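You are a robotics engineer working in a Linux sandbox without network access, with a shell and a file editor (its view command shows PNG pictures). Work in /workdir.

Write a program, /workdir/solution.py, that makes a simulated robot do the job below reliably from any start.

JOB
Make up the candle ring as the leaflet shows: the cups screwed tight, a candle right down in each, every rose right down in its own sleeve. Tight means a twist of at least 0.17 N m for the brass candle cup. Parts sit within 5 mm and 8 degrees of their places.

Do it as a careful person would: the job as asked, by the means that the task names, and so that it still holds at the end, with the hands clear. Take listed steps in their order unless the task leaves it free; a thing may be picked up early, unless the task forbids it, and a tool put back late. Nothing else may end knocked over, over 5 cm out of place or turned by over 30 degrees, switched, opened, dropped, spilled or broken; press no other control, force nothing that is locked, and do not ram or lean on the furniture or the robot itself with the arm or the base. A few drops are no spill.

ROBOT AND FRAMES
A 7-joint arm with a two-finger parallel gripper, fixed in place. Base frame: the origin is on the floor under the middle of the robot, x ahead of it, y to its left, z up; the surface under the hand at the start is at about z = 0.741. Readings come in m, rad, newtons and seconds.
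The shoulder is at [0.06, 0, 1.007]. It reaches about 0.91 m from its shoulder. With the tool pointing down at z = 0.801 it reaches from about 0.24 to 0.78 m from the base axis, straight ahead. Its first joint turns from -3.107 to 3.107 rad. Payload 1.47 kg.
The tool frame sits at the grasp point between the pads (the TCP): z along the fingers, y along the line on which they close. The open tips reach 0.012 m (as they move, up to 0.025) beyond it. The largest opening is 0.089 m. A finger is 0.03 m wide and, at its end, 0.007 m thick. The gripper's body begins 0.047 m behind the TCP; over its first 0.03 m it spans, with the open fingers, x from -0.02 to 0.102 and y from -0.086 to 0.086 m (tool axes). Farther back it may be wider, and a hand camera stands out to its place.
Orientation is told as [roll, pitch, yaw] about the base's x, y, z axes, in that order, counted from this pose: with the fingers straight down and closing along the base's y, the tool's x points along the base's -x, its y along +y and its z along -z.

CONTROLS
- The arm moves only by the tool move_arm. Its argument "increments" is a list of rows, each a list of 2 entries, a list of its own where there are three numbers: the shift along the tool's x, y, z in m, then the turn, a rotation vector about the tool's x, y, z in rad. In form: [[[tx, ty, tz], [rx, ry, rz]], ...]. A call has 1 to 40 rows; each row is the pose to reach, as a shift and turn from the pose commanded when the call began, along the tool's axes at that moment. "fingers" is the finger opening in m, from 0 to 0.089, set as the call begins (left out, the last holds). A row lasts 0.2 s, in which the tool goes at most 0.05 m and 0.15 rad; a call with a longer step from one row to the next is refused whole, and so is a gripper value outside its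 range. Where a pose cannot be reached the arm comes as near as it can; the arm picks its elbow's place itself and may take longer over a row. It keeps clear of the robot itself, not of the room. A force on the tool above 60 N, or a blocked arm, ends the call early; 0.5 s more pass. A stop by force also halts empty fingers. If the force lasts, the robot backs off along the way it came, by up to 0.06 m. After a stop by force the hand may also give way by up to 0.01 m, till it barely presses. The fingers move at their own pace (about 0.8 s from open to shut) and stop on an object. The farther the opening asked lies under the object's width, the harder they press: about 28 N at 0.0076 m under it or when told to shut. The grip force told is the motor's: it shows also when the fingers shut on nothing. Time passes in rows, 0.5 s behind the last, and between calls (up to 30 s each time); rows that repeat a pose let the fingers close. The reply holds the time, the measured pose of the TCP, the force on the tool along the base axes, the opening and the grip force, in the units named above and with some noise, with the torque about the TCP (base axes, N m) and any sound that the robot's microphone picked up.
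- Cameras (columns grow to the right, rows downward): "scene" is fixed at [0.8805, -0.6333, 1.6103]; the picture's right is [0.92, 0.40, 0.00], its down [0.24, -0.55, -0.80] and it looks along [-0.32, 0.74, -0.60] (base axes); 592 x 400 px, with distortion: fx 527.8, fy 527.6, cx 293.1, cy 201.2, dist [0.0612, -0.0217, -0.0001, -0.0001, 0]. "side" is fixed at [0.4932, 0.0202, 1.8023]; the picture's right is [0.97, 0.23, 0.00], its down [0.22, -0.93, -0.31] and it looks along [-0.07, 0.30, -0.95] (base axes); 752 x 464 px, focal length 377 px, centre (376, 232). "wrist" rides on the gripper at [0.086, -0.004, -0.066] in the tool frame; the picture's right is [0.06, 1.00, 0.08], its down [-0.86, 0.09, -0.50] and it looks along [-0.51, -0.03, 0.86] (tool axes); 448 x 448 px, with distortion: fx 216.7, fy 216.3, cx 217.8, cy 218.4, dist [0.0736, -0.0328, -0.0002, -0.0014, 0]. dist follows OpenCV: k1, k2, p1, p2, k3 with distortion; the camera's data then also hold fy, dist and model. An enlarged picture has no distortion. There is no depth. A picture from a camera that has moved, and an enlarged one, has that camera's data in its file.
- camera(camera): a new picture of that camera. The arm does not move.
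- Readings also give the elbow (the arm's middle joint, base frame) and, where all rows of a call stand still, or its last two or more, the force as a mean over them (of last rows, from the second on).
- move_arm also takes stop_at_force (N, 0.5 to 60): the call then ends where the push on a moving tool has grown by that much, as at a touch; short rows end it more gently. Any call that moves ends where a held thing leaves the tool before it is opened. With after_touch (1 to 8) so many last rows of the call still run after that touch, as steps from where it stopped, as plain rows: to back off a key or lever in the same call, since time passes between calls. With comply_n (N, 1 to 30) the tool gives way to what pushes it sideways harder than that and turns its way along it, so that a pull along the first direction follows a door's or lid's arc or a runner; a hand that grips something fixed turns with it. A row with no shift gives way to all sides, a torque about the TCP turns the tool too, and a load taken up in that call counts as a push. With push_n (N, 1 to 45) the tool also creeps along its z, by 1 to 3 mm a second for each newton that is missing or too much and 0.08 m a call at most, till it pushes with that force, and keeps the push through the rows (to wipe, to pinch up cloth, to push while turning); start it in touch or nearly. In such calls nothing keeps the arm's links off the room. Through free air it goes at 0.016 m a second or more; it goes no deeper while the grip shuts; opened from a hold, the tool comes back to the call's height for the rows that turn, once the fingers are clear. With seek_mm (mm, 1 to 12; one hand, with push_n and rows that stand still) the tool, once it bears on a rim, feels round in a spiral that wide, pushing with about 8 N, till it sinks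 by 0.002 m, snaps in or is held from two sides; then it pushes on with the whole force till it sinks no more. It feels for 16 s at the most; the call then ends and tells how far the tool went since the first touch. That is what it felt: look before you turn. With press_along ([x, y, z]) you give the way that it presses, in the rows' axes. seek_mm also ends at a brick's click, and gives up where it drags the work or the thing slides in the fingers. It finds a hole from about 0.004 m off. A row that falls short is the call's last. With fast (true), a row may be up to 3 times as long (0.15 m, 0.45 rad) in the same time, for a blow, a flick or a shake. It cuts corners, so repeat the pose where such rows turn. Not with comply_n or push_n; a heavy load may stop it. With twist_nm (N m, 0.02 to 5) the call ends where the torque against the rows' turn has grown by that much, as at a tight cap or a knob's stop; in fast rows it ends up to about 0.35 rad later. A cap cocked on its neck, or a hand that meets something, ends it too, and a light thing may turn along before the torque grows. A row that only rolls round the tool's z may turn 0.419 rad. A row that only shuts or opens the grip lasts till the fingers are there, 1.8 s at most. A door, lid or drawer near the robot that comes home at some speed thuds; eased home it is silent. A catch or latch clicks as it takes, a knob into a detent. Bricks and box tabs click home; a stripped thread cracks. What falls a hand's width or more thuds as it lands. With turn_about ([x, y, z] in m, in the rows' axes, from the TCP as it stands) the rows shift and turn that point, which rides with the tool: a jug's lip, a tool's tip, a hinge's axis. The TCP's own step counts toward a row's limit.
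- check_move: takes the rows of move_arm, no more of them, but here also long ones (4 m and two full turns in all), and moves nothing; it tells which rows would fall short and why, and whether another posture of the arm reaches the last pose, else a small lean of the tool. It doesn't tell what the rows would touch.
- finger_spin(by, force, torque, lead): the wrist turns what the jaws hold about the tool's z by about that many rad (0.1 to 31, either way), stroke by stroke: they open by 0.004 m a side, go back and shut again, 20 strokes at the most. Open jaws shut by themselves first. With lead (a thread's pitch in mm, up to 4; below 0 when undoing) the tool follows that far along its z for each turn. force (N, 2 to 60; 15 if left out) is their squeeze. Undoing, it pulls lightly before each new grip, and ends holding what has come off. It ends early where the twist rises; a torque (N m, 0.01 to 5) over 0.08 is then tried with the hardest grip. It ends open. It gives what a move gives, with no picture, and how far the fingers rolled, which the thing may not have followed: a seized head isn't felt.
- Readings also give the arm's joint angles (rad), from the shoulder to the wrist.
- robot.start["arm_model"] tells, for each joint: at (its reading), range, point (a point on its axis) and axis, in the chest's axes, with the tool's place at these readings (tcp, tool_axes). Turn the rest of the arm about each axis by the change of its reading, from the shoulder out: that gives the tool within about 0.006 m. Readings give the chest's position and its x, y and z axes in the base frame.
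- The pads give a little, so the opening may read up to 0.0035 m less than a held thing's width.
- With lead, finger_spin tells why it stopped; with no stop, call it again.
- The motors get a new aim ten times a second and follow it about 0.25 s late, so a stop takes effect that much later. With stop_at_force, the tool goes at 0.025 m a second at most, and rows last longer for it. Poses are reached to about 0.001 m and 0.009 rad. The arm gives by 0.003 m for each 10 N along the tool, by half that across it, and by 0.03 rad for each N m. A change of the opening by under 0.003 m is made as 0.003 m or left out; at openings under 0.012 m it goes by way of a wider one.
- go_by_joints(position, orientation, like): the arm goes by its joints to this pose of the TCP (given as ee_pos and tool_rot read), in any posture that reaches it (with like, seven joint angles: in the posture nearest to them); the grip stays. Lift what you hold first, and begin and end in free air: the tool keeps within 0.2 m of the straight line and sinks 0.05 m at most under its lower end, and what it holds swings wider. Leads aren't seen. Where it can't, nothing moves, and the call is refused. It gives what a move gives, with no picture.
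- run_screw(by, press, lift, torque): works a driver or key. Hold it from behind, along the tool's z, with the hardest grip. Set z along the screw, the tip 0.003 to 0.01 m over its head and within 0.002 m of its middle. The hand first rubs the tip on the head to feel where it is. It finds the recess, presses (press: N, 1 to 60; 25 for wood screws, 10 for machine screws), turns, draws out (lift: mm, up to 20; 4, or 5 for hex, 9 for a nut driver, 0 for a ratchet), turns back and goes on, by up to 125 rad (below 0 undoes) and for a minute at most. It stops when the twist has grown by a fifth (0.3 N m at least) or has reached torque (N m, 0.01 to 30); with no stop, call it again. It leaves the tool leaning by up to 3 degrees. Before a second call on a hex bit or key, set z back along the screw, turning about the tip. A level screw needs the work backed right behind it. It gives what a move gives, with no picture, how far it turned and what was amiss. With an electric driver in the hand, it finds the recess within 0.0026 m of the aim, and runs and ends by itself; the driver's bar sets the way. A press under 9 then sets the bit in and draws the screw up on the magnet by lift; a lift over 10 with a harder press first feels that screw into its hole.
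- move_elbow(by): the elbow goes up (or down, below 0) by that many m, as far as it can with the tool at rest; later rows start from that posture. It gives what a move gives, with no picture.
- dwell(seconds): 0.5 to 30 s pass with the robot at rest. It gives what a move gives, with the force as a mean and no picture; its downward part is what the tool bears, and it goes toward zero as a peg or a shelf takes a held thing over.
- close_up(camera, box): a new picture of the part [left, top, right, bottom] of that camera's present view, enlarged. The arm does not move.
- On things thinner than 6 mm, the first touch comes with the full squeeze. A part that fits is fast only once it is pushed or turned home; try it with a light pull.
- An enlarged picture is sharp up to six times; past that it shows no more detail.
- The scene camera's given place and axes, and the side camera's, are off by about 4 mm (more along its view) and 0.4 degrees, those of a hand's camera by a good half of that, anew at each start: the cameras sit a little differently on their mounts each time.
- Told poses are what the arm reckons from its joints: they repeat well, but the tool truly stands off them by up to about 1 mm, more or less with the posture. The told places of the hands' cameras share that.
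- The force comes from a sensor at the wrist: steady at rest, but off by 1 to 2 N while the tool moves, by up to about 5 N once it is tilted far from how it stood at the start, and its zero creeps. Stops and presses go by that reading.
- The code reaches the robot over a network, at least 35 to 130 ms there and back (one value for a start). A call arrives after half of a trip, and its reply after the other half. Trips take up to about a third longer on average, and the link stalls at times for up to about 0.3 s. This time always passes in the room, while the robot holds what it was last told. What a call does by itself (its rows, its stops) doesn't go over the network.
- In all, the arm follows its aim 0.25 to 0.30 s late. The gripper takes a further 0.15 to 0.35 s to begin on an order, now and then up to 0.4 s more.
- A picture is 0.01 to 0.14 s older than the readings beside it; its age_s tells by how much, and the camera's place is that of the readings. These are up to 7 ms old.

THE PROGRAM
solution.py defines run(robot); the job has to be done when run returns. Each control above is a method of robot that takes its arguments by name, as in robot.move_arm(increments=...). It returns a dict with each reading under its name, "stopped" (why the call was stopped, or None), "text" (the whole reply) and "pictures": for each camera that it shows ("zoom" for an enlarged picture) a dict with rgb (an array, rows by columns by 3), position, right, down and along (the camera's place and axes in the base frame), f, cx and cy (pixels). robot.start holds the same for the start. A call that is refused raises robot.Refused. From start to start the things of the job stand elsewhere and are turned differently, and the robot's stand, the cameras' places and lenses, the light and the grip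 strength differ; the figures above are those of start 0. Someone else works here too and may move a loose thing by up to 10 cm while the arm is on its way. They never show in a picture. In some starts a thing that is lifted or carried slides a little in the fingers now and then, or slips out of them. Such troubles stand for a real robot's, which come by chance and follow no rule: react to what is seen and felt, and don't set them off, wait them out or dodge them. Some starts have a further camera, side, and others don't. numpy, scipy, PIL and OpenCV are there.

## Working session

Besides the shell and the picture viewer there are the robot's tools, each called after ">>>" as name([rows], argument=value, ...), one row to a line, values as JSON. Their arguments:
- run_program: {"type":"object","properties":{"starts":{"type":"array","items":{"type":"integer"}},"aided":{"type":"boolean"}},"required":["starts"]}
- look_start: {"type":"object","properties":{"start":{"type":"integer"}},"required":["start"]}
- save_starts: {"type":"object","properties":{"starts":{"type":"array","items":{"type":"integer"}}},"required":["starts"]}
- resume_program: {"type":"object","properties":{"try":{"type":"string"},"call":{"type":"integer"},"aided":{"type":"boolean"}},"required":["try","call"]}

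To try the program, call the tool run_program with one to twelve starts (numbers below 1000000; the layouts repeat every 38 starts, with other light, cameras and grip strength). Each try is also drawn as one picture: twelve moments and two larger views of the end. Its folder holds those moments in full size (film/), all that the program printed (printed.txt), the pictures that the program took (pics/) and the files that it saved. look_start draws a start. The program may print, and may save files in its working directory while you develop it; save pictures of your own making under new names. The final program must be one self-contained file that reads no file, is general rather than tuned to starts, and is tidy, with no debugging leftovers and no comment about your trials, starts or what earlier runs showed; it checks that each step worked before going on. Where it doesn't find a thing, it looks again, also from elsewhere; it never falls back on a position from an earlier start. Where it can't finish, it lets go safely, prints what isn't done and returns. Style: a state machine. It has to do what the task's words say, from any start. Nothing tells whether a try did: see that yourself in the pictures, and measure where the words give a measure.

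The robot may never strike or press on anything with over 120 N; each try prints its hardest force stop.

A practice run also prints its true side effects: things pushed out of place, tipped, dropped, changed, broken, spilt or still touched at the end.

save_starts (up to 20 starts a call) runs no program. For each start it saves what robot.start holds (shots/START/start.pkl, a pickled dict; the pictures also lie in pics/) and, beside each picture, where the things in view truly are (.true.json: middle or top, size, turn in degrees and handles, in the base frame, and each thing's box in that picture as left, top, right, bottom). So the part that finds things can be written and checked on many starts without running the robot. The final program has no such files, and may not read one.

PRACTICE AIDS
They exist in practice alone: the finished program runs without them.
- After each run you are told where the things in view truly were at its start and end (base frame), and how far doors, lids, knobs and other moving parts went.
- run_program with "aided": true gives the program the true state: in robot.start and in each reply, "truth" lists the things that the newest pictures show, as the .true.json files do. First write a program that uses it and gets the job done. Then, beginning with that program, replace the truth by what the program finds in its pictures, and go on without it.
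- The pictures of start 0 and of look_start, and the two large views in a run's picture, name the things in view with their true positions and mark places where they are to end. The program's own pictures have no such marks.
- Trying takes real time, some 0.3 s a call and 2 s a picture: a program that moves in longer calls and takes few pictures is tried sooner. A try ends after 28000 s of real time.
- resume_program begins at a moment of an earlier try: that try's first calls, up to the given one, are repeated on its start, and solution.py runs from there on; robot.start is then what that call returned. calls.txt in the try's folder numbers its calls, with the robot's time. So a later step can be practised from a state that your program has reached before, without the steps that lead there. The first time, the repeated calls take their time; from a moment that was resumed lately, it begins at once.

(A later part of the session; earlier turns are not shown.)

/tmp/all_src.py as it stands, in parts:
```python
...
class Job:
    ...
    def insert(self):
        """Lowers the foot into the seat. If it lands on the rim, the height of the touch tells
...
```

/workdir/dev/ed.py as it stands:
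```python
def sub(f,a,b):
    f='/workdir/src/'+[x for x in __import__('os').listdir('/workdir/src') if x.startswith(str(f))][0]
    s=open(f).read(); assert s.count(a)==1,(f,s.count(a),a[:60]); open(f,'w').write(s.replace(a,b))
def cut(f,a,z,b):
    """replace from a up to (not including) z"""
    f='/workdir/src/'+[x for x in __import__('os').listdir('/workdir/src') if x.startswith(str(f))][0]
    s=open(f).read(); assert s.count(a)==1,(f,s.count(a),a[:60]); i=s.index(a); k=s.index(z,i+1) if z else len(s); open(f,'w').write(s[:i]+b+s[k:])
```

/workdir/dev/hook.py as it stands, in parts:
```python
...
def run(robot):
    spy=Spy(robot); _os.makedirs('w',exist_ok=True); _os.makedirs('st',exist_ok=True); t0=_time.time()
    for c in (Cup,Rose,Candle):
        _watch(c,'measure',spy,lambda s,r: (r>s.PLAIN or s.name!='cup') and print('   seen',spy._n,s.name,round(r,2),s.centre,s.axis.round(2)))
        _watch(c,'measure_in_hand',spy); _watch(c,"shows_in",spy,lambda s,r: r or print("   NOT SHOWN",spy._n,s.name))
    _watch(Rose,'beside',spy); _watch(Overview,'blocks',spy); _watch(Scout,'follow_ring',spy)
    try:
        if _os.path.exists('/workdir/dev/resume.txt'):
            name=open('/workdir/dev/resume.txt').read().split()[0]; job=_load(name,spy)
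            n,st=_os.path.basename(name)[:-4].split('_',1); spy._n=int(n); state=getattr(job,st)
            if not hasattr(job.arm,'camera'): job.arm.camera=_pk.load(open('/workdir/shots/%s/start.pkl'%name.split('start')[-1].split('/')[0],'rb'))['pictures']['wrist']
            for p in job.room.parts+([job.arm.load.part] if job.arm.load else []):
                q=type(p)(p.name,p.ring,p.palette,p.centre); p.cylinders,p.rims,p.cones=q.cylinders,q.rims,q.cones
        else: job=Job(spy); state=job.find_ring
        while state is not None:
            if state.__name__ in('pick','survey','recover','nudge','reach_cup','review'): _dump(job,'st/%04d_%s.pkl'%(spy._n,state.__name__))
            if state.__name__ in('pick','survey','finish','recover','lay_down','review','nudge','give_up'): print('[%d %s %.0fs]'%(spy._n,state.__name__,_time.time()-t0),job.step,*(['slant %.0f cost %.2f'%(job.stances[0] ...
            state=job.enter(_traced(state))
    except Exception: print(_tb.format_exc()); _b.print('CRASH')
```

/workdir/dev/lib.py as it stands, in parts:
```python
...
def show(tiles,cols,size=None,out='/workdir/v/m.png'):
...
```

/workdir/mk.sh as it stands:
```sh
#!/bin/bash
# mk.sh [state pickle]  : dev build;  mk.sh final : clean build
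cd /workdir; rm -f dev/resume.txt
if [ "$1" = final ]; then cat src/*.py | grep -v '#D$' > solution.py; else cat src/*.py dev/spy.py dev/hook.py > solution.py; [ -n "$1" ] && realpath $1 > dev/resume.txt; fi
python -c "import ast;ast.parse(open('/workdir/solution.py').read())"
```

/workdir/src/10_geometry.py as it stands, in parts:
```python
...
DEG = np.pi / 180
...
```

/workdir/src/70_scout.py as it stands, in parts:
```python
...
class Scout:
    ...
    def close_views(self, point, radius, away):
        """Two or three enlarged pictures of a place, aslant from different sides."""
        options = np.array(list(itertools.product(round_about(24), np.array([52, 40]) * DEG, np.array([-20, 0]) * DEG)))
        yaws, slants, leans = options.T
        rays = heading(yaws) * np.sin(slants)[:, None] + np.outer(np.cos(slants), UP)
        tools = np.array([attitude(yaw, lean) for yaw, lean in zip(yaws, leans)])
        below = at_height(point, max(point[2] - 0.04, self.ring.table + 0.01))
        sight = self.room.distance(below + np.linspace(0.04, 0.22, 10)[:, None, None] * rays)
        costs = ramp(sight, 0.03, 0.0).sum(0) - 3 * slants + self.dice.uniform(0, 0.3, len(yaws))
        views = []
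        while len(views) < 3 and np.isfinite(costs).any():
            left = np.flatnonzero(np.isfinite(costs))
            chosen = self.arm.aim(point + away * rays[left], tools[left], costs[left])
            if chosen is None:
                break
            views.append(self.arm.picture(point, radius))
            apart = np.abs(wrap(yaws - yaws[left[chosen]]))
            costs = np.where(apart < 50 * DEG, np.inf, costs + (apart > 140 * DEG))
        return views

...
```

```bash
cd /workdir && python - <<'E'
import sys; sys.path.insert(0,'dev')
from ed import *
sub('70','''            costs = np.where(apart < 50 * DEG, np.inf, costs + (apart > 140 * DEG))''','''            costs = np.where(apart < 25 * DEG, np.inf, costs + 8 * (apart < 50 * DEG) + (apart > 140 * DEG))''')
E
sed -n 60,200p src/10_geometry.py; cat src/40_ring.py src/65_leaflet.py
```

```text
def round_about(count):
    return np.arange(count) * 2 * np.pi / count


def heading(angle):
    """Level unit vectors at these compass angles."""
    return np.stack([np.cos(angle), np.sin(angle), np.zeros(np.shape(angle))], -1)


def all_ways(count):
    """Unit vectors spread evenly over the sphere."""
    rise = np.linspace(-1, 1, count)[:, None]
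    return heading(np.arange(count) * np.pi * (3 - 5 ** 0.5)) * np.sqrt(1 - rise ** 2) + rise * UP


def bearing(vector):
    return np.arctan2(vector[..., 1], vector[..., 0])


def between(a, b):
    return np.arccos(np.clip(np.sum(unit(a) * unit(b), -1), -1, 1))


def across(axis):
    """Two unit vectors square to the axis and to each other."""
    first = unit(np.cross(axis, UP if abs(axis[2]) < 0.7 else [0.0, 1.0, 0.0]))
    return first, np.cross(axis, first)


def swing(a, b):
    """The smallest turn that takes direction a to direction b."""
    normal = np.cross(a, b)
    return turn(between(a, b) * (unit(normal) if norm(normal) > 1e-9 else across(a)[0]))


def attitude(yaw, lean=0.0):
    """Tool axes with the camera's side toward yaw and the fingers leaning that way."""
    return turn(UP * (yaw + np.pi)) @ TOOL_DOWN @ turn([0.0, lean, 0.0])


def at_height(point, z):
    return np.array([point[0], point[1], z])


def lattice(centre, half, step, u=(1.0, 0.0, 0.0), v=(0.0, 1.0, 0.0)):
    """A square of points about the centre; columns run along u and rows along v."""
    count = int(round(half / step))
    ticks = np.arange(-count, count + 1) * step
    return centre + ticks[None, :, None] * np.array(u) + ticks[:, None, None] * np.array(v)


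def crossing(eyes, rays):
    """The point nearest to all the rays, and by how much each one misses it."""
    eyes, rays = np.array(eyes), np.array(rays)
    flatten = np.eye(3) - rays[:, :, None] * rays[:, None, :]
    point = np.linalg.lstsq(flatten.sum(0), np.einsum("nij,nj->i", flatten, eyes), rcond=None)[0]
    return point, norm(np.einsum("nij,nj->ni", flatten, point - eyes))


def disc(radius):
    size = 2 * max(1, int(round(radius))) + 1
    return cv2.getStructuringElement(cv2.MORPH_ELLIPSE, (size, size))


def band_mean(image, inner, outer):
    """The mean over a ring-shaped band about each pixel."""
    reach = int(np.ceil(outer))
    radius = np.hypot(*np.mgrid[-reach:reach + 1, -reach:reach + 1])
    kernel = ((radius >= inner) & (radius <= outer)).astype(np.float32)
    return cv2.filter2D(np.float32(image), -1, kernel / kernel.sum())


def peaks(score, apart, least, count):
    """Row and column of the highest local maxima, the best first."""
    top = (score == ndimage.maximum_filter(score, 2 * int(apart) + 1)) & (score > least)
    found = []
    for cell in np.argwhere(top)[np.argsort(-score[top])]:
        if len(found) < count and all(norm(cell - np.array(other)) > apart for other in found):
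            found.append(tuple(cell))
    return found


class View:
    """A picture with its pinhole camera, corrected by a small shift and turn."""

    def __init__(self, picture, fix=np.zeros(6)):
        self.rgb = np.asarray(picture["rgb"], np.uint8)
        self.focal = float(picture["f"])
        self.middle = np.array([picture["cx"], picture["cy"]], float)
        self.told_eye = np.array(picture["position"], float)
        axes = np.column_stack([picture["right"], picture["down"], picture["along"]])
        self.told_axes = Rotation.from_matrix(axes).as_matrix()
        self.unmasked = np.ones(self.rgb.shape[:2], np.uint8)
        self.correct(fix)

    def correct(self, fix):
        self.eye = self.told_eye + self.told_axes @ fix[:3]
        self.axes = self.told_axes @ turn(fix[3:])

    def depth(self, points):
        return (points - self.eye) @ self.axes[:, 2]

    def project(self, points):
        local = (points - self.eye) @ self.axes
        return self.middle + self.focal * local[..., :2] / np.maximum(local[..., 2:], 1e-3)

    def ray(self, pixels):
        flat = (np.asarray(pixels, float) - self.middle) / self.focal
        return unit(flat @ self.axes[:, :2].T + self.axes[:, 2])

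    def on_level(self, pixels, z):
        rays = self.ray(pixels)
        return self.eye + rays * (z - self.eye[2]) / np.minimum(rays[..., 2:], -1e-3)

    def read(self, pixels, image=None):
        """The picture, or an image of its size, at a table of pixels; 0 outside."""
        image = np.float32(self.rgb if image is None else image)
        return cv2.remap(image, np.float32(np.clip(pixels, -9, 9999)), None, cv2.INTER_LINEAR)

    def sample(self, points, image=None):
        return self.read(self.project(points), image)

    def shows(self, points):
        """Which of a table of points lie in the picture and not behind the hand."""
        return self.sample(points, self.unmasked) > 0.99

    def mask(self, corners):
        hull = cv2.convexHull(np.int32(np.clip(self.project(corners), -5000, 5000)))
        cv2.fillConvexPoly(self.unmasked, hull, 0)


# ---------------------------------------------------------------- colours and the ring

class Palette:
    """Tells colours apart by how they differ from the table's, whatever the light."""

    def __init__(self, table_rgb):
        self.red, self.blue = self.ratios(np.asarray(table_rgb, float))
        self.light, self.wood_yellow = table_rgb[1], -0.1

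    @staticmethod
    def ratios(rgb):
        logs = np.log(np.float32(rgb) + 6)
        return logs[..., 0] - logs[..., 1], logs[..., 2] - logs[..., 1]

    def tints(self, rgb):
        """How much redder and how much bluer than the table, against green."""
        red, blue = self.ratios(rgb)
        return red - self.red, blue - self.blue

    def green(self, rgb):
        red, blue = self.tints(rgb)
        return ramp(-red, 0.12, 0.24) * ramp(red + blue, 0.05, -0.1)

    def stem(self, rgb):
        """The green of a rose's stem, even in the shade."""
        red, blue = self.tints(rgb)
        return ramp(-2 * red - blue, 0.3, 0.6) * ramp(-red, 0.03, 0.12)

    def pale(self, rgb):
        """The pale green of the sleeves."""
        return ramp(-self.tints(rgb)[0], 0.06, 0.14) * ramp(rgb[..., 1] / self.light, 0.45, 0.75)

    def scarlet(self, rgb):
        red, blue = self.tints(rgb)
        return ramp(red, 0.5, 0.7) * ramp(blue, -0.1, 0.1)

    def pink(self, rgb):
        red, blue = self.tints(rgb)
        return ramp(red, 0.2, 0.35) * ramp(blue, -0.03, 0.08) * ramp(1.3 * red - blue, -0.05, 0.05)

    def purple(self, rgb):
        red, blue = self.tints(rgb)
        return ramp(red + blue, 0.35, 0.55) * ramp(red, -0.03, 0.05) * ramp(blue - 1.3 * red, -0.05, 0.05)

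    def yellow(self, rgb):
        """Yellow petals and brass alike."""
        red, blue = self.tints(rgb)
        return ramp(-blue - 1.3 * red - self.wood_yellow, 0.15, 0.3) * ramp(red, -0.04, 0.03) * ramp(-blue, 0.2, 0.35)

    def wood(self, rgb):
        red, blue = self.tints(rgb)
        return ramp(red, 0.09, 0.17) * ramp(-blue - 0.3 * red, -0.04, 0.02) * ramp(blue + 2.2 * red, -0.1, 0.0)

    def neutral(self, rgb):
        """Anything as little coloured as wax."""
        red, blue = self.tints(rgb)
        return ramp(np.abs(red), 0.3, 0.15) * ramp(np.abs(blue), 0.55, 0.3)

    def wax(self, rgb):
        return self.neutral(rgb) * ramp(rgb[..., 1] / self.light, 0.5, 0.75)

    def bare(self, rgb):
        red, blue = self.tints(rgb)
        return np.float32((np.abs(red) < 0.08) & (blue > -0.22) & (blue < 0.1))


def ramp(value, none, full):
    return np.clip((value - none) / (full - none), 0.0, 1.0)


def table_colour(view, centre):
    """The commonest light colour round about a point of the table."""
    grid = lattice(centre, 0.3, 0.006)
    colours = view.sample(grid)[view.shows(grid)]
    colours = colours[colours[:, 1] >= np.median(colours[:, 1])]
    tints = np.column_stack(Palette.ratios(colours))
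    crowd = cKDTree(tints).query_ball_point(tints, 0.025, return_length=True)
    return np.median(colours[crowd >= 0.8 * crowd.max()], 0)


def find_wreaths(view, level):
    """Places and radii of leafy rings about a dark middle, taken to lie at this level."""
    step = 0.004
    grid = lattice(view.on_level(view.middle, level), 0.55, step)
    table = table_colour(view, grid[len(grid) // 2, len(grid) // 2])
    rgb, shown = view.sample(grid), view.shows(grid)
    green = Palette(table).green(rgb) * shown
    dark = (rgb[..., 0] < 0.72 * table[0]) * shown * (1 - green)
    radii = np.arange(0.07, 0.17, 0.008) / step
    scores = np.array([band_mean(np.sqrt(band_mean(green, 0, 0.2 * r).clip(0)), 0.9 * r, 1.1 * r)
                       * band_mean(dark, 0, 0.6 * r) ** 3 for r in radii])
    return [(grid[cell], radii[scores[:, cell[0], cell[1]].argmax()] * step)
            for cell in peaks(scores.max(0), 25, 0.2, 2)]


class Ring:
    """The ring's pose and size. Its seats are told as angles from the bow."""

    SLEEVES = np.array([20, 100, 140, 220, 260, 340]) * DEG
    STUDS = np.array([60, 180, 300]) * DEG
    RADIUS = 0.099
    HEIGHT = 0.072

    def __init__(self, centre, radius, bow):
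        self.centre, self.radius, self.bow = np.array(centre, float), radius, bow
        self.tall = 1.0

    @property
    def wide(self):
        """The kit's widths, like its heights (tall), as a share of the catalogue's."""
        return self.radius / self.RADIUS

    @property
    def table(self):
        return self.centre[2] - self.HEIGHT * self.tall

    def seat(self, angle, height=HEIGHT):
        """The point of a seat's axis at this catalogue height over the table."""
        return (self.centre + self.radius * heading(self.bow + angle)
                + UP * (height - self.HEIGHT) * self.tall)

    def plate(self):
        top, radius = 0.0096 * self.tall, 0.1319 * self.wide
        return Body(at_height(self.centre, self.table), UP, [0.0, top, radius], [top, radius])

    def ribbon(self):
        half = [0.008 * self.wide, 0.042 * self.wide, 0.028 * self.tall]
        return Block(at_height(self.centre + 1.28 * self.radius * heading(self.bow), self.table + half[2]), half, self.bow)

    def distance(self, points):
        out = np.abs(norm((points - self.centre)[..., :2]) - 0.098 * self.wide)
        vine = box_distance(out - 0.026 * self.wide + 0.015, points[..., 2] - self.table - 0.053 * self.tall + 0.015)
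        posts = [Body(self.seat(angle, 0.0), UP, [0.0, top * self.tall, radius * self.wide])
                 for angles, top, radius in ((self.SLEEVES, 0.072, 0.0085), (self.STUDS, 0.066, 0.004))
                 for angle in angles]
        return np.min([vine - 0.015] + [body.distance(points) for body in posts + [self.plate(), self.ribbon()]], 0)


def find_ring(view, palette, centre, radius):
    """The ring by its sleeves and its bow, taken to lie at the level of the centre."""
    step = radius / 130
    grid = lattice(centre, 1.7 * radius, step)
    rgb = cv2.GaussianBlur(view.sample(grid), (0, 0), 1.0)
    red, _ = palette.tints(rgb)
    pale = rgb[..., 1] * ramp(-red, 0.04, 0.12)
    score = np.zeros(pale.shape, np.float32)
    for reach in (6.0, 7.0, 8.2):
        shifts = np.round(reach * heading(round_about(12))[:, :2]).astype(int)
        rim = np.sort([np.roll(pale, shift, (0, 1)) for shift in shifts], 0)[1]
        score = np.maximum(score, rim - band_mean(rgb[..., 1], 0, 2))
    spots = np.array([grid[cell][:2] @ [1, 1j] for cell in peaks(score, 12, 12, 12)])
    pattern = np.exp(1j * Ring.SLEEVES)
    best, most = None, 3
    for (a, b), (i, j) in itertools.product(itertools.permutations(spots, 2), ((0, 2), (1, 3), (0, 3))):
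        size = (b - a) / (pattern[j] - pattern[i])
        middle = a - size * pattern[i]
        misses = np.abs(middle + size * pattern[:, None] - spots).min(1) / abs(size)
        count = np.sum(1 - misses[misses < 0.05])
        if count > most and 0.75 < abs(size) / radius < 1.3 and abs(middle - centre[:2] @ [1, 1j]) < radius / 2:
            best, most = Ring([middle.real, middle.imag, centre[2]], abs(size), np.angle(size)), count
    if best is None:
        return None
    scarlet = palette.scarlet(rgb)
    sides = best.bow + round_about(3)
    ribbon = [scarlet[norm(grid - best.centre - 1.15 * best.radius * heading(side)) < 0.4 * best.radius].sum()
              for side in sides]
    best.bow = sides[np.argmax(ribbon)]
    return best if max(ribbon) > 40 + 2 * np.median(ribbon) else None


def spot_sleeve(view, palette, point, wide, span):
    """The mouth of a sleeve, a pale green flange about a dark hole, near this point."""
    step = max(0.00015, span / 40)
    hole, flange = 0.0031 * wide / step, 0.0085 * wide / step
    grid = lattice(point, span + 0.011 * wide, step)
    rgb = view.sample(grid)
    light = np.log(rgb[..., 1] + 10)
    score = (band_mean(light, hole, 1.7 * hole) - band_mean(light, 0, hole)).clip(max=0.3)
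    score += band_mean(rgb[..., 1], hole, flange) / 60
    spot = grid[np.unravel_index(np.argmax(score * (norm(grid - point) < span)), score.shape)]
    mouth = lambda shift: Body(spot + [*shift, 0], UP, [], np.outer([hole, flange], [0, step]))
    shift, share = fit_edges([view], mouth, np.full(2, 0.002), 0.001)
    spot = spot + [*shift, 0]
    rings = spot + np.multiply.outer([0.0012, 0.0054], wide * heading(round_about(16)))
    inner, outer = view.sample(rings)
    pale = np.percentile(outer[:, 1], 10) > max(1.2 * inner[:, 1].mean(), 0.7 * outer[:, 1].max())
    greenish = palette.tints(outer.mean(0))[0] < -0.05
    return spot if share > 0.5 and pale and greenish and view.shows(rings).all() else None


def calibrate(views, palette, ring):
    """Fits the ring and the hand camera's mount to the sleeves in the views."""
    fix = np.zeros(6)
    for span in (0.012, 0.003):
        sightings = []
        for view, angle in itertools.product(views, Ring.SLEEVES):
            spot = spot_sleeve(view, palette, ring.seat(angle), ring.wide, span)
            if spot is not None:
                sightings.append((view, angle, view.project(spot)))
        if len(sightings) < 20:
            raise Trouble("too few of the ring's sleeves were seen")

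        def residuals(numbers):
            ring.centre, (ring.radius, ring.bow) = numbers[6:9].copy(), numbers[9:]
            for view in views:
                view.correct(numbers[:6])
            misses = np.ravel([(view.project(ring.seat(angle)) - pixel) / view.focal / 0.001
                               for view, angle, pixel in sightings])
            return np.concatenate([np.arcsinh(misses), numbers[:3] / [0.003, 0.003, 0.007], numbers[3:6] / 0.005])

        numbers = least_squares(residuals, np.concatenate([fix, ring.centre, [ring.radius, ring.bow]])).x
        fix, misses = numbers[:6], residuals(numbers)
    if np.median(np.abs(misses)) > 1.6:
        raise Trouble("the pictures of the ring do not agree")
    return fix


def measure_height(views, ring):
    """Finds how tall the kit is from the drop between the sleeves and the plate's rim."""
    sizes, scores = np.arange(0.72, 1.4, 0.01), []
    for ring.tall in sizes:
        rims = [Sighting(view, ring.plate()) for view in views]
        slopes = [edge_slopes(rim.view, rim.image, rim.pixels[None], rim.normals, 1.5) for rim in rims]
        scores.append(np.tanh(np.hstack(slopes)).mean())
    ring.tall = sizes[ndimage.gaussian_filter1d(scores, 1.0).argmax()]


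# ---------------------------------------------------------------- the leaflet

class Leaflet:
    """A leaning board with two rows of four panels.

    The first panel shows the bare ring, the next five each add the part whose icon is in
    their corner, and the last two show the result, at last as a plan with the bow downmost.
    Places on it are told from the plan's middle, in columns and in drops from the first ring.
    """

    ICONS = [(-1.64, -1.57), (-0.64, -1.57), (0.36, -1.57), (-2.64, -0.5), (-1.64, -0.5)]
    HUES = {"yellow": (-95, -38), "pink": (-20, 42), "purple": (45, 105)}

    def __init__(self, views, cloud, ring):
        middle, self.normal = self.board(cloud[norm((cloud - ring.centre)[:, :2]) < 0.6])
        right = unit(np.cross(UP, self.normal))
        grid = lattice(middle, 0.36, 0.003, right, np.cross(right, self.normal))
        greys = [np.float32(view.rgb[..., 1]) + 1 for view in views]
        dark = vote(views, [grid], [ramp(grey / cv2.dilate(grey, disc(30)), 0.65, 0.45) for grey in greys])
        discs = band_mean(dark, 0, 13) - 0.7 * band_mean(dark, 15, 19)
        found = {}
        for first, plan in itertools.permutations(peaks(discs, 12, 0.2, 8), 2):
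            drop, pitch = np.subtract(plan, first) / [1, 3]
            if 0.7 < pitch / 30 < 1.4 and 0.7 < drop / 39 < 1.4:
                result = min(int(plan[0] + 0.1 * drop), len(grid) - 1), int(plan[1] - pitch)
                found[discs[first] + discs[plan] + discs[result]] = grid[plan], pitch, drop
        if not found:
            raise Trouble("the leaflet's panels are not seen")
        self.plan, pitch, drop = found[max(found)]
        self.axes = np.array([pitch * (grid[0, 1] - grid[0, 0]), drop * (grid[1, 0] - grid[0, 0])])

    @staticmethod
    def board(points):
        """The middle and the upward normal of the leaning plane with most of the points."""
        if len(points) < 500:
            raise Trouble("the leaflet is not seen")
        a, b, c = np.random.default_rng(0).choice(points, (3, 400))
        normals = unit(np.cross(b - a, c - a))
        near = np.abs(points @ normals.T - np.sum(a * normals, 1)) < 0.006
        points = points[near[:, np.argmax(near.sum(0) * (np.abs(np.abs(normals[:, 2]) - 0.5) < 0.4))]]
        points = points[np.argsort(norm(points - np.median(points, 0)))[:len(points) * 9 // 10]]
        normal = np.linalg.eigh(np.cov(points.T))[1][:, 0]
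        return points.mean(0), normal * np.sign(normal[2])

    def at(self, place):
        return self.plan + np.asarray(place) @ self.axes

    def inks(self, view, place, half):
        """How much of each rose colour a view shows about a place, judged against the paper."""
        rgb, about = (view.sample(lattice(self.at(place), size, size / 20, self.axes[0], 0.85 * self.axes[1]))
                      for size in (half, 0.3))
        red, blue = Palette(np.percentile(about, 92, (0, 1))).tints(rgb)
        hue, strength = np.arctan2(blue, red) / DEG, ramp(np.hypot(red, blue), 0.15, 0.45)
        return [np.mean(strength * (hue > low) * (hue < high)) for low, high in map(self.HUES.get, COLOURS)]

    def sleeves(self, view):
        """The name of the rose that the plan has in each sleeve."""
        places = np.column_stack([0.342 * np.sin(Ring.SLEEVES), 0.296 * np.cos(Ring.SLEEVES)])
        inks = np.array([self.inks(view, place, 0.07) for place in places])
        print("   plan", *np.int32(inks * 100))  #D
        if np.bincount(inks.argmax(1)).tolist() != [2, 2, 2] or inks.max(1).min() < 0.03:
            raise Trouble("the leaflet's plan cannot be read")
        return [f"{COLOURS[index]} rose" for index in inks.argmax(1)]

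    def order(self, views):
        """The parts' names in the order of their icons. A cup is like a large yellow rose."""
        inks = np.array([self.inks(view, place, 0.16) for view, place in zip(views, self.ICONS)])
        print("   icons", *np.int32(inks * 100))  #D
        looks = {f"{colour} rose": row for colour, row in zip(COLOURS, np.eye(3))}
        looks.update(cup=1.5 * looks["yellow rose"], candle=np.zeros(3))
        orders = [names for names in itertools.permutations(looks) if names.index("cup") < names.index("candle")]
        order = max(orders, key=lambda names: np.sum(inks * [looks[name] for name in names]))
        if any(ink @ looks[name] < 0.01 for ink, name in zip(inks, order) if name != "candle"):
            raise Trouble("the leaflet's steps cannot be read")
        return order
```

```bash
cd /workdir && ./mk.sh final && wc -l solution.py && grep -n "print(\|#D\|truth\|open(" solution.py; python -m pyflakes solution.py 2>&1 | head; cp solution.py old/final_032.py
```

```text
2350 solution.py
1966:            print(f"{state.__name__}: {trouble}")
2222:        print("The candle ring is made up." if self.reviewed else "Not done: " + "; ".join(left))
python3.13: No module named pyflakes
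```

>>> run_program(starts=[20,21,22,23,24,25])

```text
start 20: the program ran to its end; ended at 1246 s after 810 calls; force stops 0; side effects: none; picture: runs/032_start20/film.png
truly, at the start (base frame, m): vine candle ring middle [0.539, 0.092, 0.831], turned 8.0 degrees; cream taper candle middle [0.559, -0.125, 0.863], turned 93.0 degrees; cream taper candle middle [0.609, -0.188, 0.863], turned 4.0 degrees; cream taper candle middle [0.659, -0.251, 0.863], turned 57.0 degrees; pink rose pick middle [0.554, 0.44, 0.827], turned 142.0 degrees; purple rose pick middle [0.294, 0.503, 0.827], turned -29.0 degrees; yellow rose pick middle [0.311, 0.286, 0.827], turned -95.0 degrees; yellow rose pick middle [0.326, 0.024, 0.827], turned -77.0 degrees; purple rose pick middle [0.274, 0.186, 0.827], turned 54.0 degrees; pink rose pick middle [0.25, 0.376, 0.827], turned -140.0 degrees; brass candle cup middle [0.396, -0.114, 0.813], turned -14.0 degrees; brass candle cup middle [0.483, -0.244, 0.813], turned 17.0 degrees; brass candle cup middle [0.397, -0.37, 0.813], turned -30.0 degrees; rose pick block middle [0.399, 0.352, 0.808], turned -67.0 degrees
truly, at the end (base frame, m): vine candle ring middle [0.539, 0.093, 0.831], turned 8.0 degrees; cream taper candle middle [0.45, 0.025, 0.923], turned 108.0 degrees; cream taper candle middle [0.644, 0.053, 0.923], turned 34.0 degrees; cream taper candle middle [0.523, 0.206, 0.923], turned 103.0 degrees; pink rose pick middle [0.456, 0.17, 0.875], turned 14.0 degrees; purple rose pick middle [0.647, 0.129, 0.875], turned -103.0 degrees; yellow rose pick middle [0.516, -0.017, 0.875], turned -65.0 degrees; yellow rose pick middle [0.592, -0.005, 0.875], turned -152.0 degrees; purple rose pick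 middle [0.427, 0.098, 0.875], turned -21.0 degrees; pink rose pick middle [0.598, 0.191, 0.875], turned 115.0 degrees; brass candle cup middle [0.644, 0.053, 0.868], turned -175.0 degrees; brass candle cup middle [0.523, 0.206, 0.868], turned -114.0 degrees; brass candle cup middle [0.451, 0.024, 0.868], turned 169.0 degrees; candle block middle [0.609, -0.188, 0.809], turned -52.0 degrees; candle ring leaflet middle [0.826, 0.07, 0.921], turned -75.0 degrees
pick: the fingers did not shut on the pink rose
The candle ring is made up.

start 21: the program ran to its end; ended at 1122 s after 737 calls; force stops 0; side effects: none; picture: runs/032_start21/film.png
truly, at the start (base frame, m): vine candle ring middle [0.43, -0.082, 0.788], turned 72.0 degrees; cream taper candle middle [0.504, -0.346, 0.824], turned -77.0 degrees; cream taper candle middle [0.487, -0.421, 0.824], turned 175.0 degrees; cream taper candle middle [0.47, -0.495, 0.824], turned -62.0 degrees; pink rose pick middle [0.266, 0.237, 0.768], turned 62.0 degrees; yellow rose pick middle [0.434, 0.176, 0.79], turned -131.0 degrees; purple rose pick middle [0.261, 0.148, 0.768], turned 178.0 degrees; purple rose pick middle [0.417, 0.429, 0.768], turned 38.0 degrees; yellow rose pick middle [0.535, 0.132, 0.768], turned -25.0 degrees; pink rose pick middle [0.252, 0.353, 0.768], turned -59.0 degrees; brass candle cup middle [0.26, -0.282, 0.768], turned -148.0 degrees; brass candle cup middle [0.358, -0.338, 0.768], turned -61.0 degrees; brass candle cup middle [0.304, -0.508, 0.768], turned -88.0 degrees; bath salts jar middle [0.633, -0.361, 0.802], turned -164.0 degrees; candle block middle [0.487, -0.421, 0.764], turned -103.0 degrees; candle ring leaflet middle [0.726, -0.017, 0.893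], turned -96.0 degrees
truly, at the end (base frame, m): vine candle ring middle [0.431, -0.082, 0.788], turned 72.0 degrees; cream taper candle middle [0.509, -0.011, 0.891], turned -47.0 degrees; cream taper candle middle [0.328, -0.049, 0.891], turned -153.0 degrees; cream taper candle middle [0.451, -0.187, 0.891], turned -31.0 degrees; pink rose pick middle [0.33, -0.121, 0.837], turned -45.0 degrees; yellow rose pick middle [0.445, 0.024, 0.837], turned -176.0 degrees; purple rose pick middle [0.536, -0.078, 0.837], turned 0.0 degrees; purple rose pick middle [0.514, -0.149, 0.837], turned 150.0 degrees; yellow rose pick middle [0.379, -0.176, 0.837], turned -136.0 degrees; pink rose pick middle [0.372, 0.008, 0.837], turned 45.0 degrees; brass candle cup middle [0.509, -0.01, 0.829], turned 90.0 degrees; brass candle cup middle [0.327, -0.048, 0.829], turned 178.0 degrees; brass candle cup middle [0.451, -0.187, 0.829], turned 138.0 degrees; rose pick block middle [0.392, 0.258, 0.763], turned -93.0 degrees; candle ring leaflet middle [0.726, -0.017, 0.893], turned -96.0 degrees
The candle ring is made up.

start 22: the program ran to its end; ended at 1306 s after 839 calls; force stops 0; side effects: none; picture: runs/032_start22/film.png
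truly, at the start (base frame, m): vine candle ring middle [0.518, 0.164, 0.818], turned 15.0 degrees; cream taper candle middle [0.641, -0.106, 0.853], turned -142.0 degrees; cream taper candle middle [0.679, -0.177, 0.853], turned -120.0 degrees; cream taper candle middle [0.716, -0.248, 0.853], turned -37.0 degrees; pink rose pick middle [0.332, 0.413, 0.814], turned -97.0 degrees; purple rose pick middle [0.29, 0.48, 0.814], turned 100.0 degrees; yellow rose pick middle [0.326, 0.147, 0.814], turned -79.0 degrees; yellow rose pick middle [0.279, 0.596, 0.814], turned 20.0 degrees; purple rose pick middle [0.556, 0.449, 0.814], turned 84.0 degrees; pink rose pick middle [0.451, 0.711, 0.8], turned -85.0 degrees; brass candle cup middle [0.427, -0.093, 0.799], turned 130.0 degrees; brass candle cup middle [0.557, -0.058, 0.799], turned -59.0 degrees; brass candle cup middle [0.55, -0.185, 0.799], turned -83.0 degrees; rose pick block middle [0.45, 0.476, 0.794], turned -64.0 degrees
truly, at the end (base frame, m): vine candle ring middle [0.519, 0.166, 0.818], turned 15.0 degrees; cream taper candle middle [0.626, 0.138, 0.919], turned -112.0 degrees; cream taper candle middle [0.49, 0.277, 0.919], turned -68.0 degrees; cream taper candle middle [0.439, 0.09, 0.919], turned -127.0 degrees; pink rose pick middle [0.565, 0.269, 0.867], turned -33.0 degrees; purple rose pick middle [0.621, 0.214, 0.866], turned 39.0 degrees; yellow rose pick middle [0.507, 0.057, 0.867], turned -33.0 degrees; yellow rose pick middle [0.583, 0.075, 0.866], turned 5.0 degrees; purple rose pick middle [0.407, 0.16, 0.866], turned -142.0 degrees; pink rose pick middle [0.428, 0.231, 0.866], turned 15.0 degrees; brass candle cup middle [0.439, 0.089, 0.859], turned 82.0 degrees; brass candle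 cup middle [0.626, 0.138, 0.859], turned -127.0 degrees; brass candle cup middle [0.49, 0.276, 0.859], turned -106.0 degrees; candle ring leaflet middle [0.865, 0.199, 0.916], turned -77.0 degrees; bath salts jar middle [0.755, 0.503, 0.83], turned -162.0 degrees; rose pick block middle [0.45, 0.476, 0.794], turned -64.0 degrees
pick: the pink rose is no longer where it was
The candle ring is made up.

start 23: the program ran to its end; ended at 1133 s after 712 calls; force stops 0; side effects: none; picture: runs/032_start23/film.png
truly, at the start (base frame, m): vine candle ring middle [0.389, 0.232, 0.819], turned -44.0 degrees; cream taper candle middle [0.604, 0.086, 0.853], turned -139.0 degrees; cream taper candle middle [0.639, 0.015, 0.853], turned 3.0 degrees; cream taper candle middle [0.674, -0.056, 0.853], turned -161.0 degrees; pink rose pick middle [0.166, 0.259, 0.815], turned 89.0 degrees; yellow rose pick middle [0.027, 0.383, 0.815], turned 13.0 degrees; purple rose pick middle [0.079, 0.294, 0.815], turned -160.0 degrees; purple rose pick middle [0.401, 0.493, 0.815], turned -166.0 degrees; yellow rose pick middle [-0.014, 0.461, 0.815], turned -61.0 degrees; pink rose pick middle [0.333, 0.548, 0.815], turned 114.0 degrees; brass candle cup middle [0.441, -0.053, 0.8], turned -39.0 degrees; brass candle cup middle [0.488, -0.131, 0.8], turned 74.0 degrees; brass candle cup middle [0.551, -0.071, 0.8], turned -104.0 degrees; candle ring leaflet middle [0.674, 0.368, 0.921], turned -61.0 degrees; candle block middle [0.639, 0.015, 0.796], turned -64.0 degrees; rose pick block middle [0.168, 0.419, 0.795], turned -45.0 degrees
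truly, at the end (base frame, m): vine candle ring middle [0.389, 0.23, 0.819], turned -44.0 degrees; cream taper candle middle [0.42, 0.124, 0.917], turned -123.0 degrees; cream taper candle middle [0.468, 0.31, 0.917], turned 33.0 degrees; cream taper candle middle [0.283, 0.259, 0.917], turned -95.0 degrees; pink rose pick middle [0.5, 0.242, 0.866], turned -165.0 degrees; yellow rose pick middle [0.482, 0.167, 0.866], turned 69.0 degrees; purple rose pick middle [0.345, 0.129, 0.866], turned -161.0 degrees; purple rose pick middle [0.289, 0.183, 0.866], turned -121.0 degrees; yellow rose pick middle [0.326, 0.319, 0.866], turned -107.0 degrees; pink rose pick middle [0.399, 0.341, 0.866], turned 38.0 degrees; brass candle cup middle [0.419, 0.124, 0.858], turned 145.0 degrees; brass candle cup middle [0.467, 0.31, 0.858], turned -71.0 degrees; brass candle cup middle [0.283, 0.258, 0.858], turned 111.0 degrees; rose pick block middle [0.168, 0.419, 0.795], turned -45.0 degrees
The candle ring is made up.

start 24: the program ran to its end; ended at 1472 s after 935 calls; force stops 0; side effects: none; picture: runs/032_start24/film.png
truly, at the start (base frame, m): vine candle ring middle [0.476, 0.204, 0.817], turned -149.0 degrees; cream taper candle middle [0.721, 0.086, 0.852], turned -126.0 degrees; cream taper candle middle [0.735, 0.017, 0.852], turned 170.0 degrees; cream taper candle middle [0.749, -0.053, 0.852], turned -180.0 degrees; pink rose pick middle [0.299, 0.506, 0.826], turned -92.0 degrees; yellow rose pick middle [0.299, 0.588, 0.797], turned -148.0 degrees; purple rose pick middle [0.186, 0.355, 0.797], turned 124.0 degrees; purple rose pick middle [0.434, 0.472, 0.797], turned 67.0 degrees; yellow rose pick middle [0.156, 0.491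, 0.797], turned -21.0 degrees; pink rose pick middle [0.253, 0.295, 0.797], turned 58.0 degrees; brass candle cup middle [0.57, 0.034, 0.798], turned 1.0 degrees; brass candle cup middle [0.497, -0.031, 0.798], turned -43.0 degrees; brass candle cup middle [0.568, -0.122, 0.798], turned 77.0 degrees; rose pick block middle [0.295, 0.414, 0.793], turned -54.0 degrees; candle ring leaflet middle [0.665, 0.489, 0.926], turned -44.0 degrees
truly, at the end (base frame, m): vine candle ring middle [0.476, 0.204, 0.817], turned -149.0 degrees; cream taper candle middle [0.377, 0.202, 0.918], turned -95.0 degrees; cream taper candle middle [0.527, 0.117, 0.918], turned -174.0 degrees; cream taper candle middle [0.525, 0.29, 0.918], turned -150.0 degrees; pink rose pick middle [0.46, 0.105, 0.865], turned -45.0 degrees; yellow rose pick middle [0.401, 0.139, 0.865], turned 60.0 degrees; purple rose pick middle [0.458, 0.3, 0.865], turned 29.0 degrees; purple rose pick middle [0.398, 0.266, 0.865], turned -76.0 degrees; yellow rose pick middle [0.568, 0.238, 0.865], turned 59.0 degrees; pink rose pick middle [0.57, 0.169, 0.865], turned -30.0 degrees; brass candle cup middle [0.377, 0.202, 0.857], turned 168.0 degrees; brass candle cup middle [0.527, 0.117, 0.857], turned 109.0 degrees; brass candle cup middle [0.525, 0.29, 0.857], turned -102.0 degrees; candle block middle [0.735, 0.017, 0.794], turned -79.0 degrees
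pick: the hand met something on its way down to the yellow rose
pick: the hand met something on its way down to the yellow rose
The candle ring is made up.

start 25: the program ran to its end; ended at 1072 s after 715 calls; force stops 0; side effects: none; picture: runs/032_start25/film.png
truly, at the start (base frame, m): vine candle ring middle [0.455, -0.195, 0.75], turned -101.0 degrees; cream taper candle middle [0.486, -0.428, 0.783], turned -66.0 degrees; cream taper candle middle [0.469, -0.502, 0.783], turned -27.0 degrees; cream taper candle middle [0.451, -0.576, 0.783], turned -61.0 degrees; pink rose pick middle [0.56, 0.202, 0.747], turned 26.0 degrees; yellow rose pick middle [0.258, 0.101, 0.747], turned -140.0 degrees; purple rose pick middle [0.367, 0.209, 0.747], turned 72.0 degrees; purple rose pick middle [0.576, -0.028, 0.747], turned -105.0 degrees; yellow rose pick middle [0.646, 0.035, 0.747], turned -137.0 degrees; pink rose pick middle [0.301, 0.211, 0.747], turned -95.0 degrees; brass candle cup middle [0.256, -0.401, 0.732], turned -116.0 degrees; brass candle cup middle [0.412, -0.43, 0.732], turned -119.0 degrees; brass candle cup middle [0.345, -0.51, 0.732], turned -40.0 degrees; rose pick block middle [0.401, 0.081, 0.727], turned -97.0 degrees
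truly, at the end (base frame, m): vine candle ring middle [0.455, -0.195, 0.75], turned -101.0 degrees; cream taper candle middle [0.387, -0.275, 0.845], turned -66.0 degrees; cream taper candle middle [0.562, -0.216, 0.845], turned 4.0 degrees; cream taper candle middle [0.423, -0.094, 0.845], turned -16.0 degrees; pink rose pick middle [0.523, -0.279, 0.796], turned -38.0 degrees; yellow rose pick middle [0.495, -0.095, 0.796], turned -65.0 degrees; purple rose pick middle [0.364, -0.141, 0.796], turned 27.0 degrees; purple rose pick middle [0.351, -0.212, 0.796], turned 165.0 degrees; yellow rose pick middle [0.455, -0.303, 0.796], turned 133.0 degrees; pink rose pick middle [0.551, -0.145, 0.796], turned -140.0 degrees; brass candle cup middle [0.386, -0.276, 0.788], turned -129.0 degrees; brass candle cup middle [0.422, -0.095, 0.788], turned -117.0 degrees; brass candle cup middle [0.561, -0.216, 0.788], turned -38.0 degrees; candle ring leaflet middle [0.747, -0.253, 0.847], turned -93.0 degrees; candle block middle [0.469, -0.502, 0.728], turned -103.0 degrees; bath salts jar middle [0.774, -0.578, 0.766], turned 87.0 degrees
The candle ring is made up.
```

View /workdir/runs/032_start24/film.png

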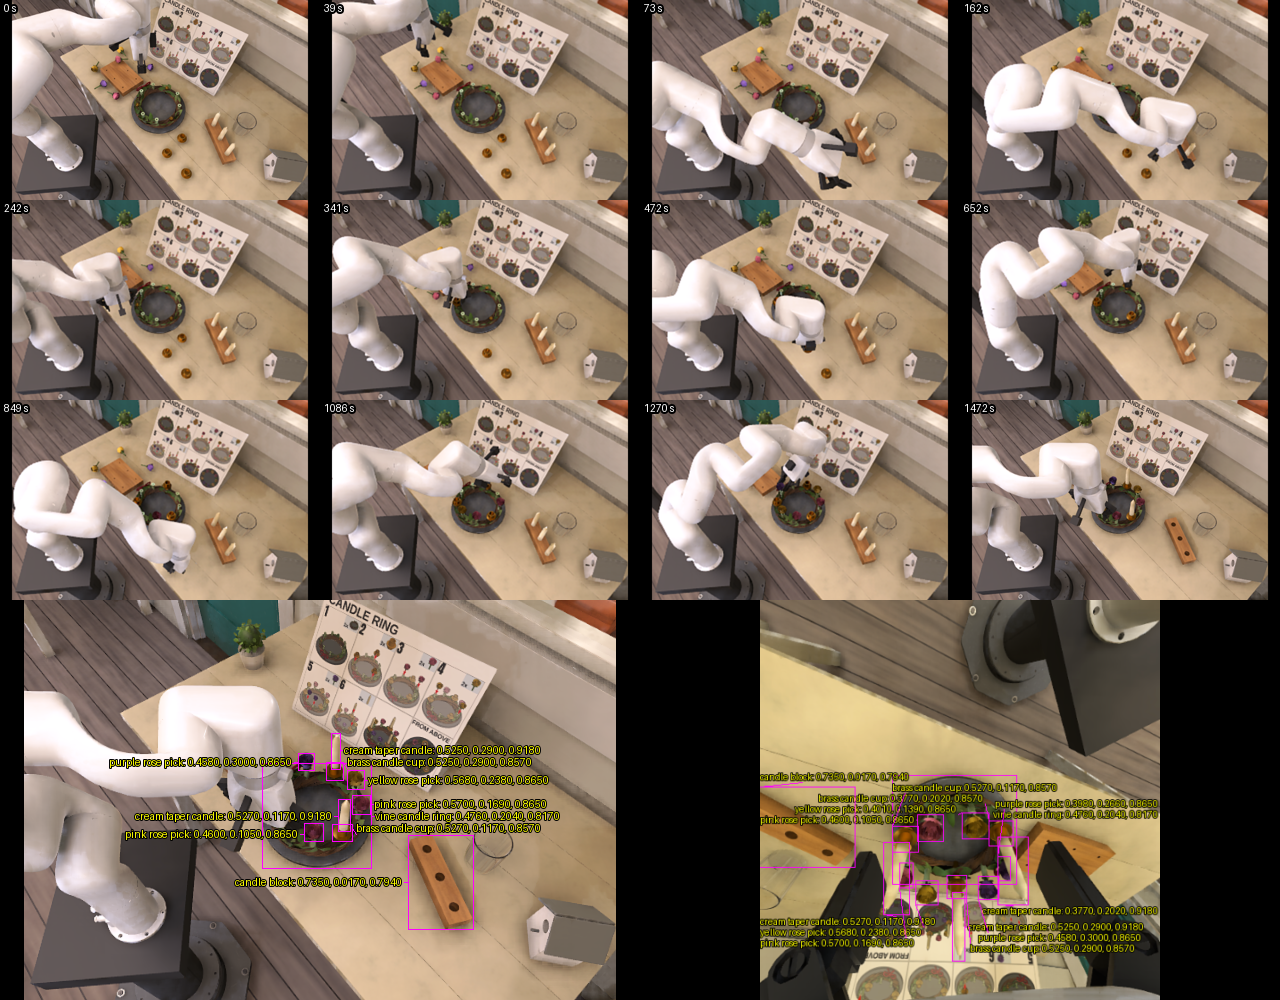

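```bash
cd /workdir; ls runs/032_start24; ls runs/032_start24/pics | wc -l; ls runs/032_start24/pics | head -5; cat runs/032_start24/printed.txt; awk '{print $4}' runs/032_start24/calls.txt | sort | uniq -c; sed -n 600,640p runs/032_start24/calls.txt; du -sh runs/032_start24
```

```text
calls.txt
film
film.png
pics
printed.txt
solution.py
490
000_scene.json
000_scene.png
000_side.json
000_side.png
000_wrist.json
pick: the hand met something on its way down to the yellow rose
pick: the hand met something on its way down to the yellow rose
The candle ring is made up.
    242 close_up
    253 go_by_joints
    440 move_arm
600 958.2 s move_arm
601 960.1 s move_arm
602 962.0 s move_arm
603 963.8 s move_arm
604 963.9 s close_up
605 967.2 s go_by_joints
606 969.9 s go_by_joints
607 971.0 s go_by_joints
608 971.1 s close_up
609 974.1 s move_arm
610 975.0 s move_arm
611 977.0 s move_arm
612 980.2 s move_arm
613 983.2 s go_by_joints
614 986.0 s go_by_joints
615 986.1 s close_up
616 987.5 s move_arm
617 988.5 s go_by_joints
618 988.6 s close_up
619 990.2 s move_arm
620 990.4 s close_up
621 992.7 s move_arm
622 992.8 s close_up
623 993.9 s move_arm
624 994.8 s move_arm
625 995.6 s move_arm
626 996.5 s move_arm
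627 997.3 s move_arm
628 1000.0 s move_arm
629 1000.1 s close_up
630 1003.6 s move_arm
631 1005.4 s move_arm
632 1006.9 s move_arm
633 1008.9 s move_arm
634 1009.0 s close_up
635 1010.7 s move_arm
636 1012.3 s move_arm
637 1013.5 s go_by_joints
638 1015.3 s go_by_joints
639 1017.2 s go_by_joints
640 1019.4 s go_by_joints
83M	runs/032_start24
```

```bash
cd /workdir && cat > dev/check.py <<'E'
import sys; sys.path.insert(0,'/workdir/dev')
from lib import *
T=[]
for r in sys.argv[1:]:
    L=[l.split() for l in open(r+'/calls.txt')]
    z=[int(l[0]) for l in L if l[3]=='close_up']
    k=next(i for i in range(1,len(z)) if z[i]+1==z[i+1])
    g=lambda n: np.array(Image.open(glob.glob(r+'/pics/%03d_zoom.png'%n)[0]).convert('RGB'))
    ic=[cv2.resize(g(n),(107,107),interpolation=cv2.INTER_AREA) for n in z[k:k+5]]+[np.zeros((107,107,3),'uint8')]
    cv2.putText(ic[-1],r.split('start')[-1],(10,70),0,1.5,(255,255,255),2)
    ic=np.vstack([np.hstack(ic[i:i+2]) for i in (0,2,4)])[:320]
    T.append(np.hstack([ic]+[cv2.resize(g(n),(320,320),interpolation=cv2.INTER_AREA) for n in (z[k+5],z[-2],z[-1])]))
show(T,1)
E
python dev/check.py runs/032_start2[0-2]; cp v/m.png v/a.png; python dev/check.py runs/032_start2[3-5]; cp v/m.png v/b.png
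```

```text
Traceback (most recent call last):
  File "/workdir/dev/check.py", line 9, in <module>
    ic=[cv2.resize(g(n),(107,107),interpolation=cv2.INTER_AREA) for n in z[k:k+5]]+[np.zeros((107,107,3),'uint8')]
                   ~^^^
  File "/workdir/dev/check.py", line 8, in <lambda>
    g=lambda n: np.array(Image.open(glob.glob(r+'/pics/%03d_zoom.png'%n)[0]).convert('RGB'))
                                    ~~~~~~~~~~~~~~~~~~~~~~~~~~~~~~~~~~~~^^^
IndexError: list index out of range
Traceback (most recent call last):
  File "/workdir/dev/check.py", line 9, in <module>
    ic=[cv2.resize(g(n),(107,107),interpolation=cv2.INTER_AREA) for n in z[k:k+5]]+[np.zeros((107,107,3),'uint8')]
                   ~^^^
  File "/workdir/dev/check.py", line 8, in <lambda>
    g=lambda n: np.array(Image.open(glob.glob(r+'/pics/%03d_zoom.png'%n)[0]).convert('RGB'))
                                    ~~~~~~~~~~~~~~~~~~~~~~~~~~~~~~~~~~~~^^^
IndexError: list index out of range
```

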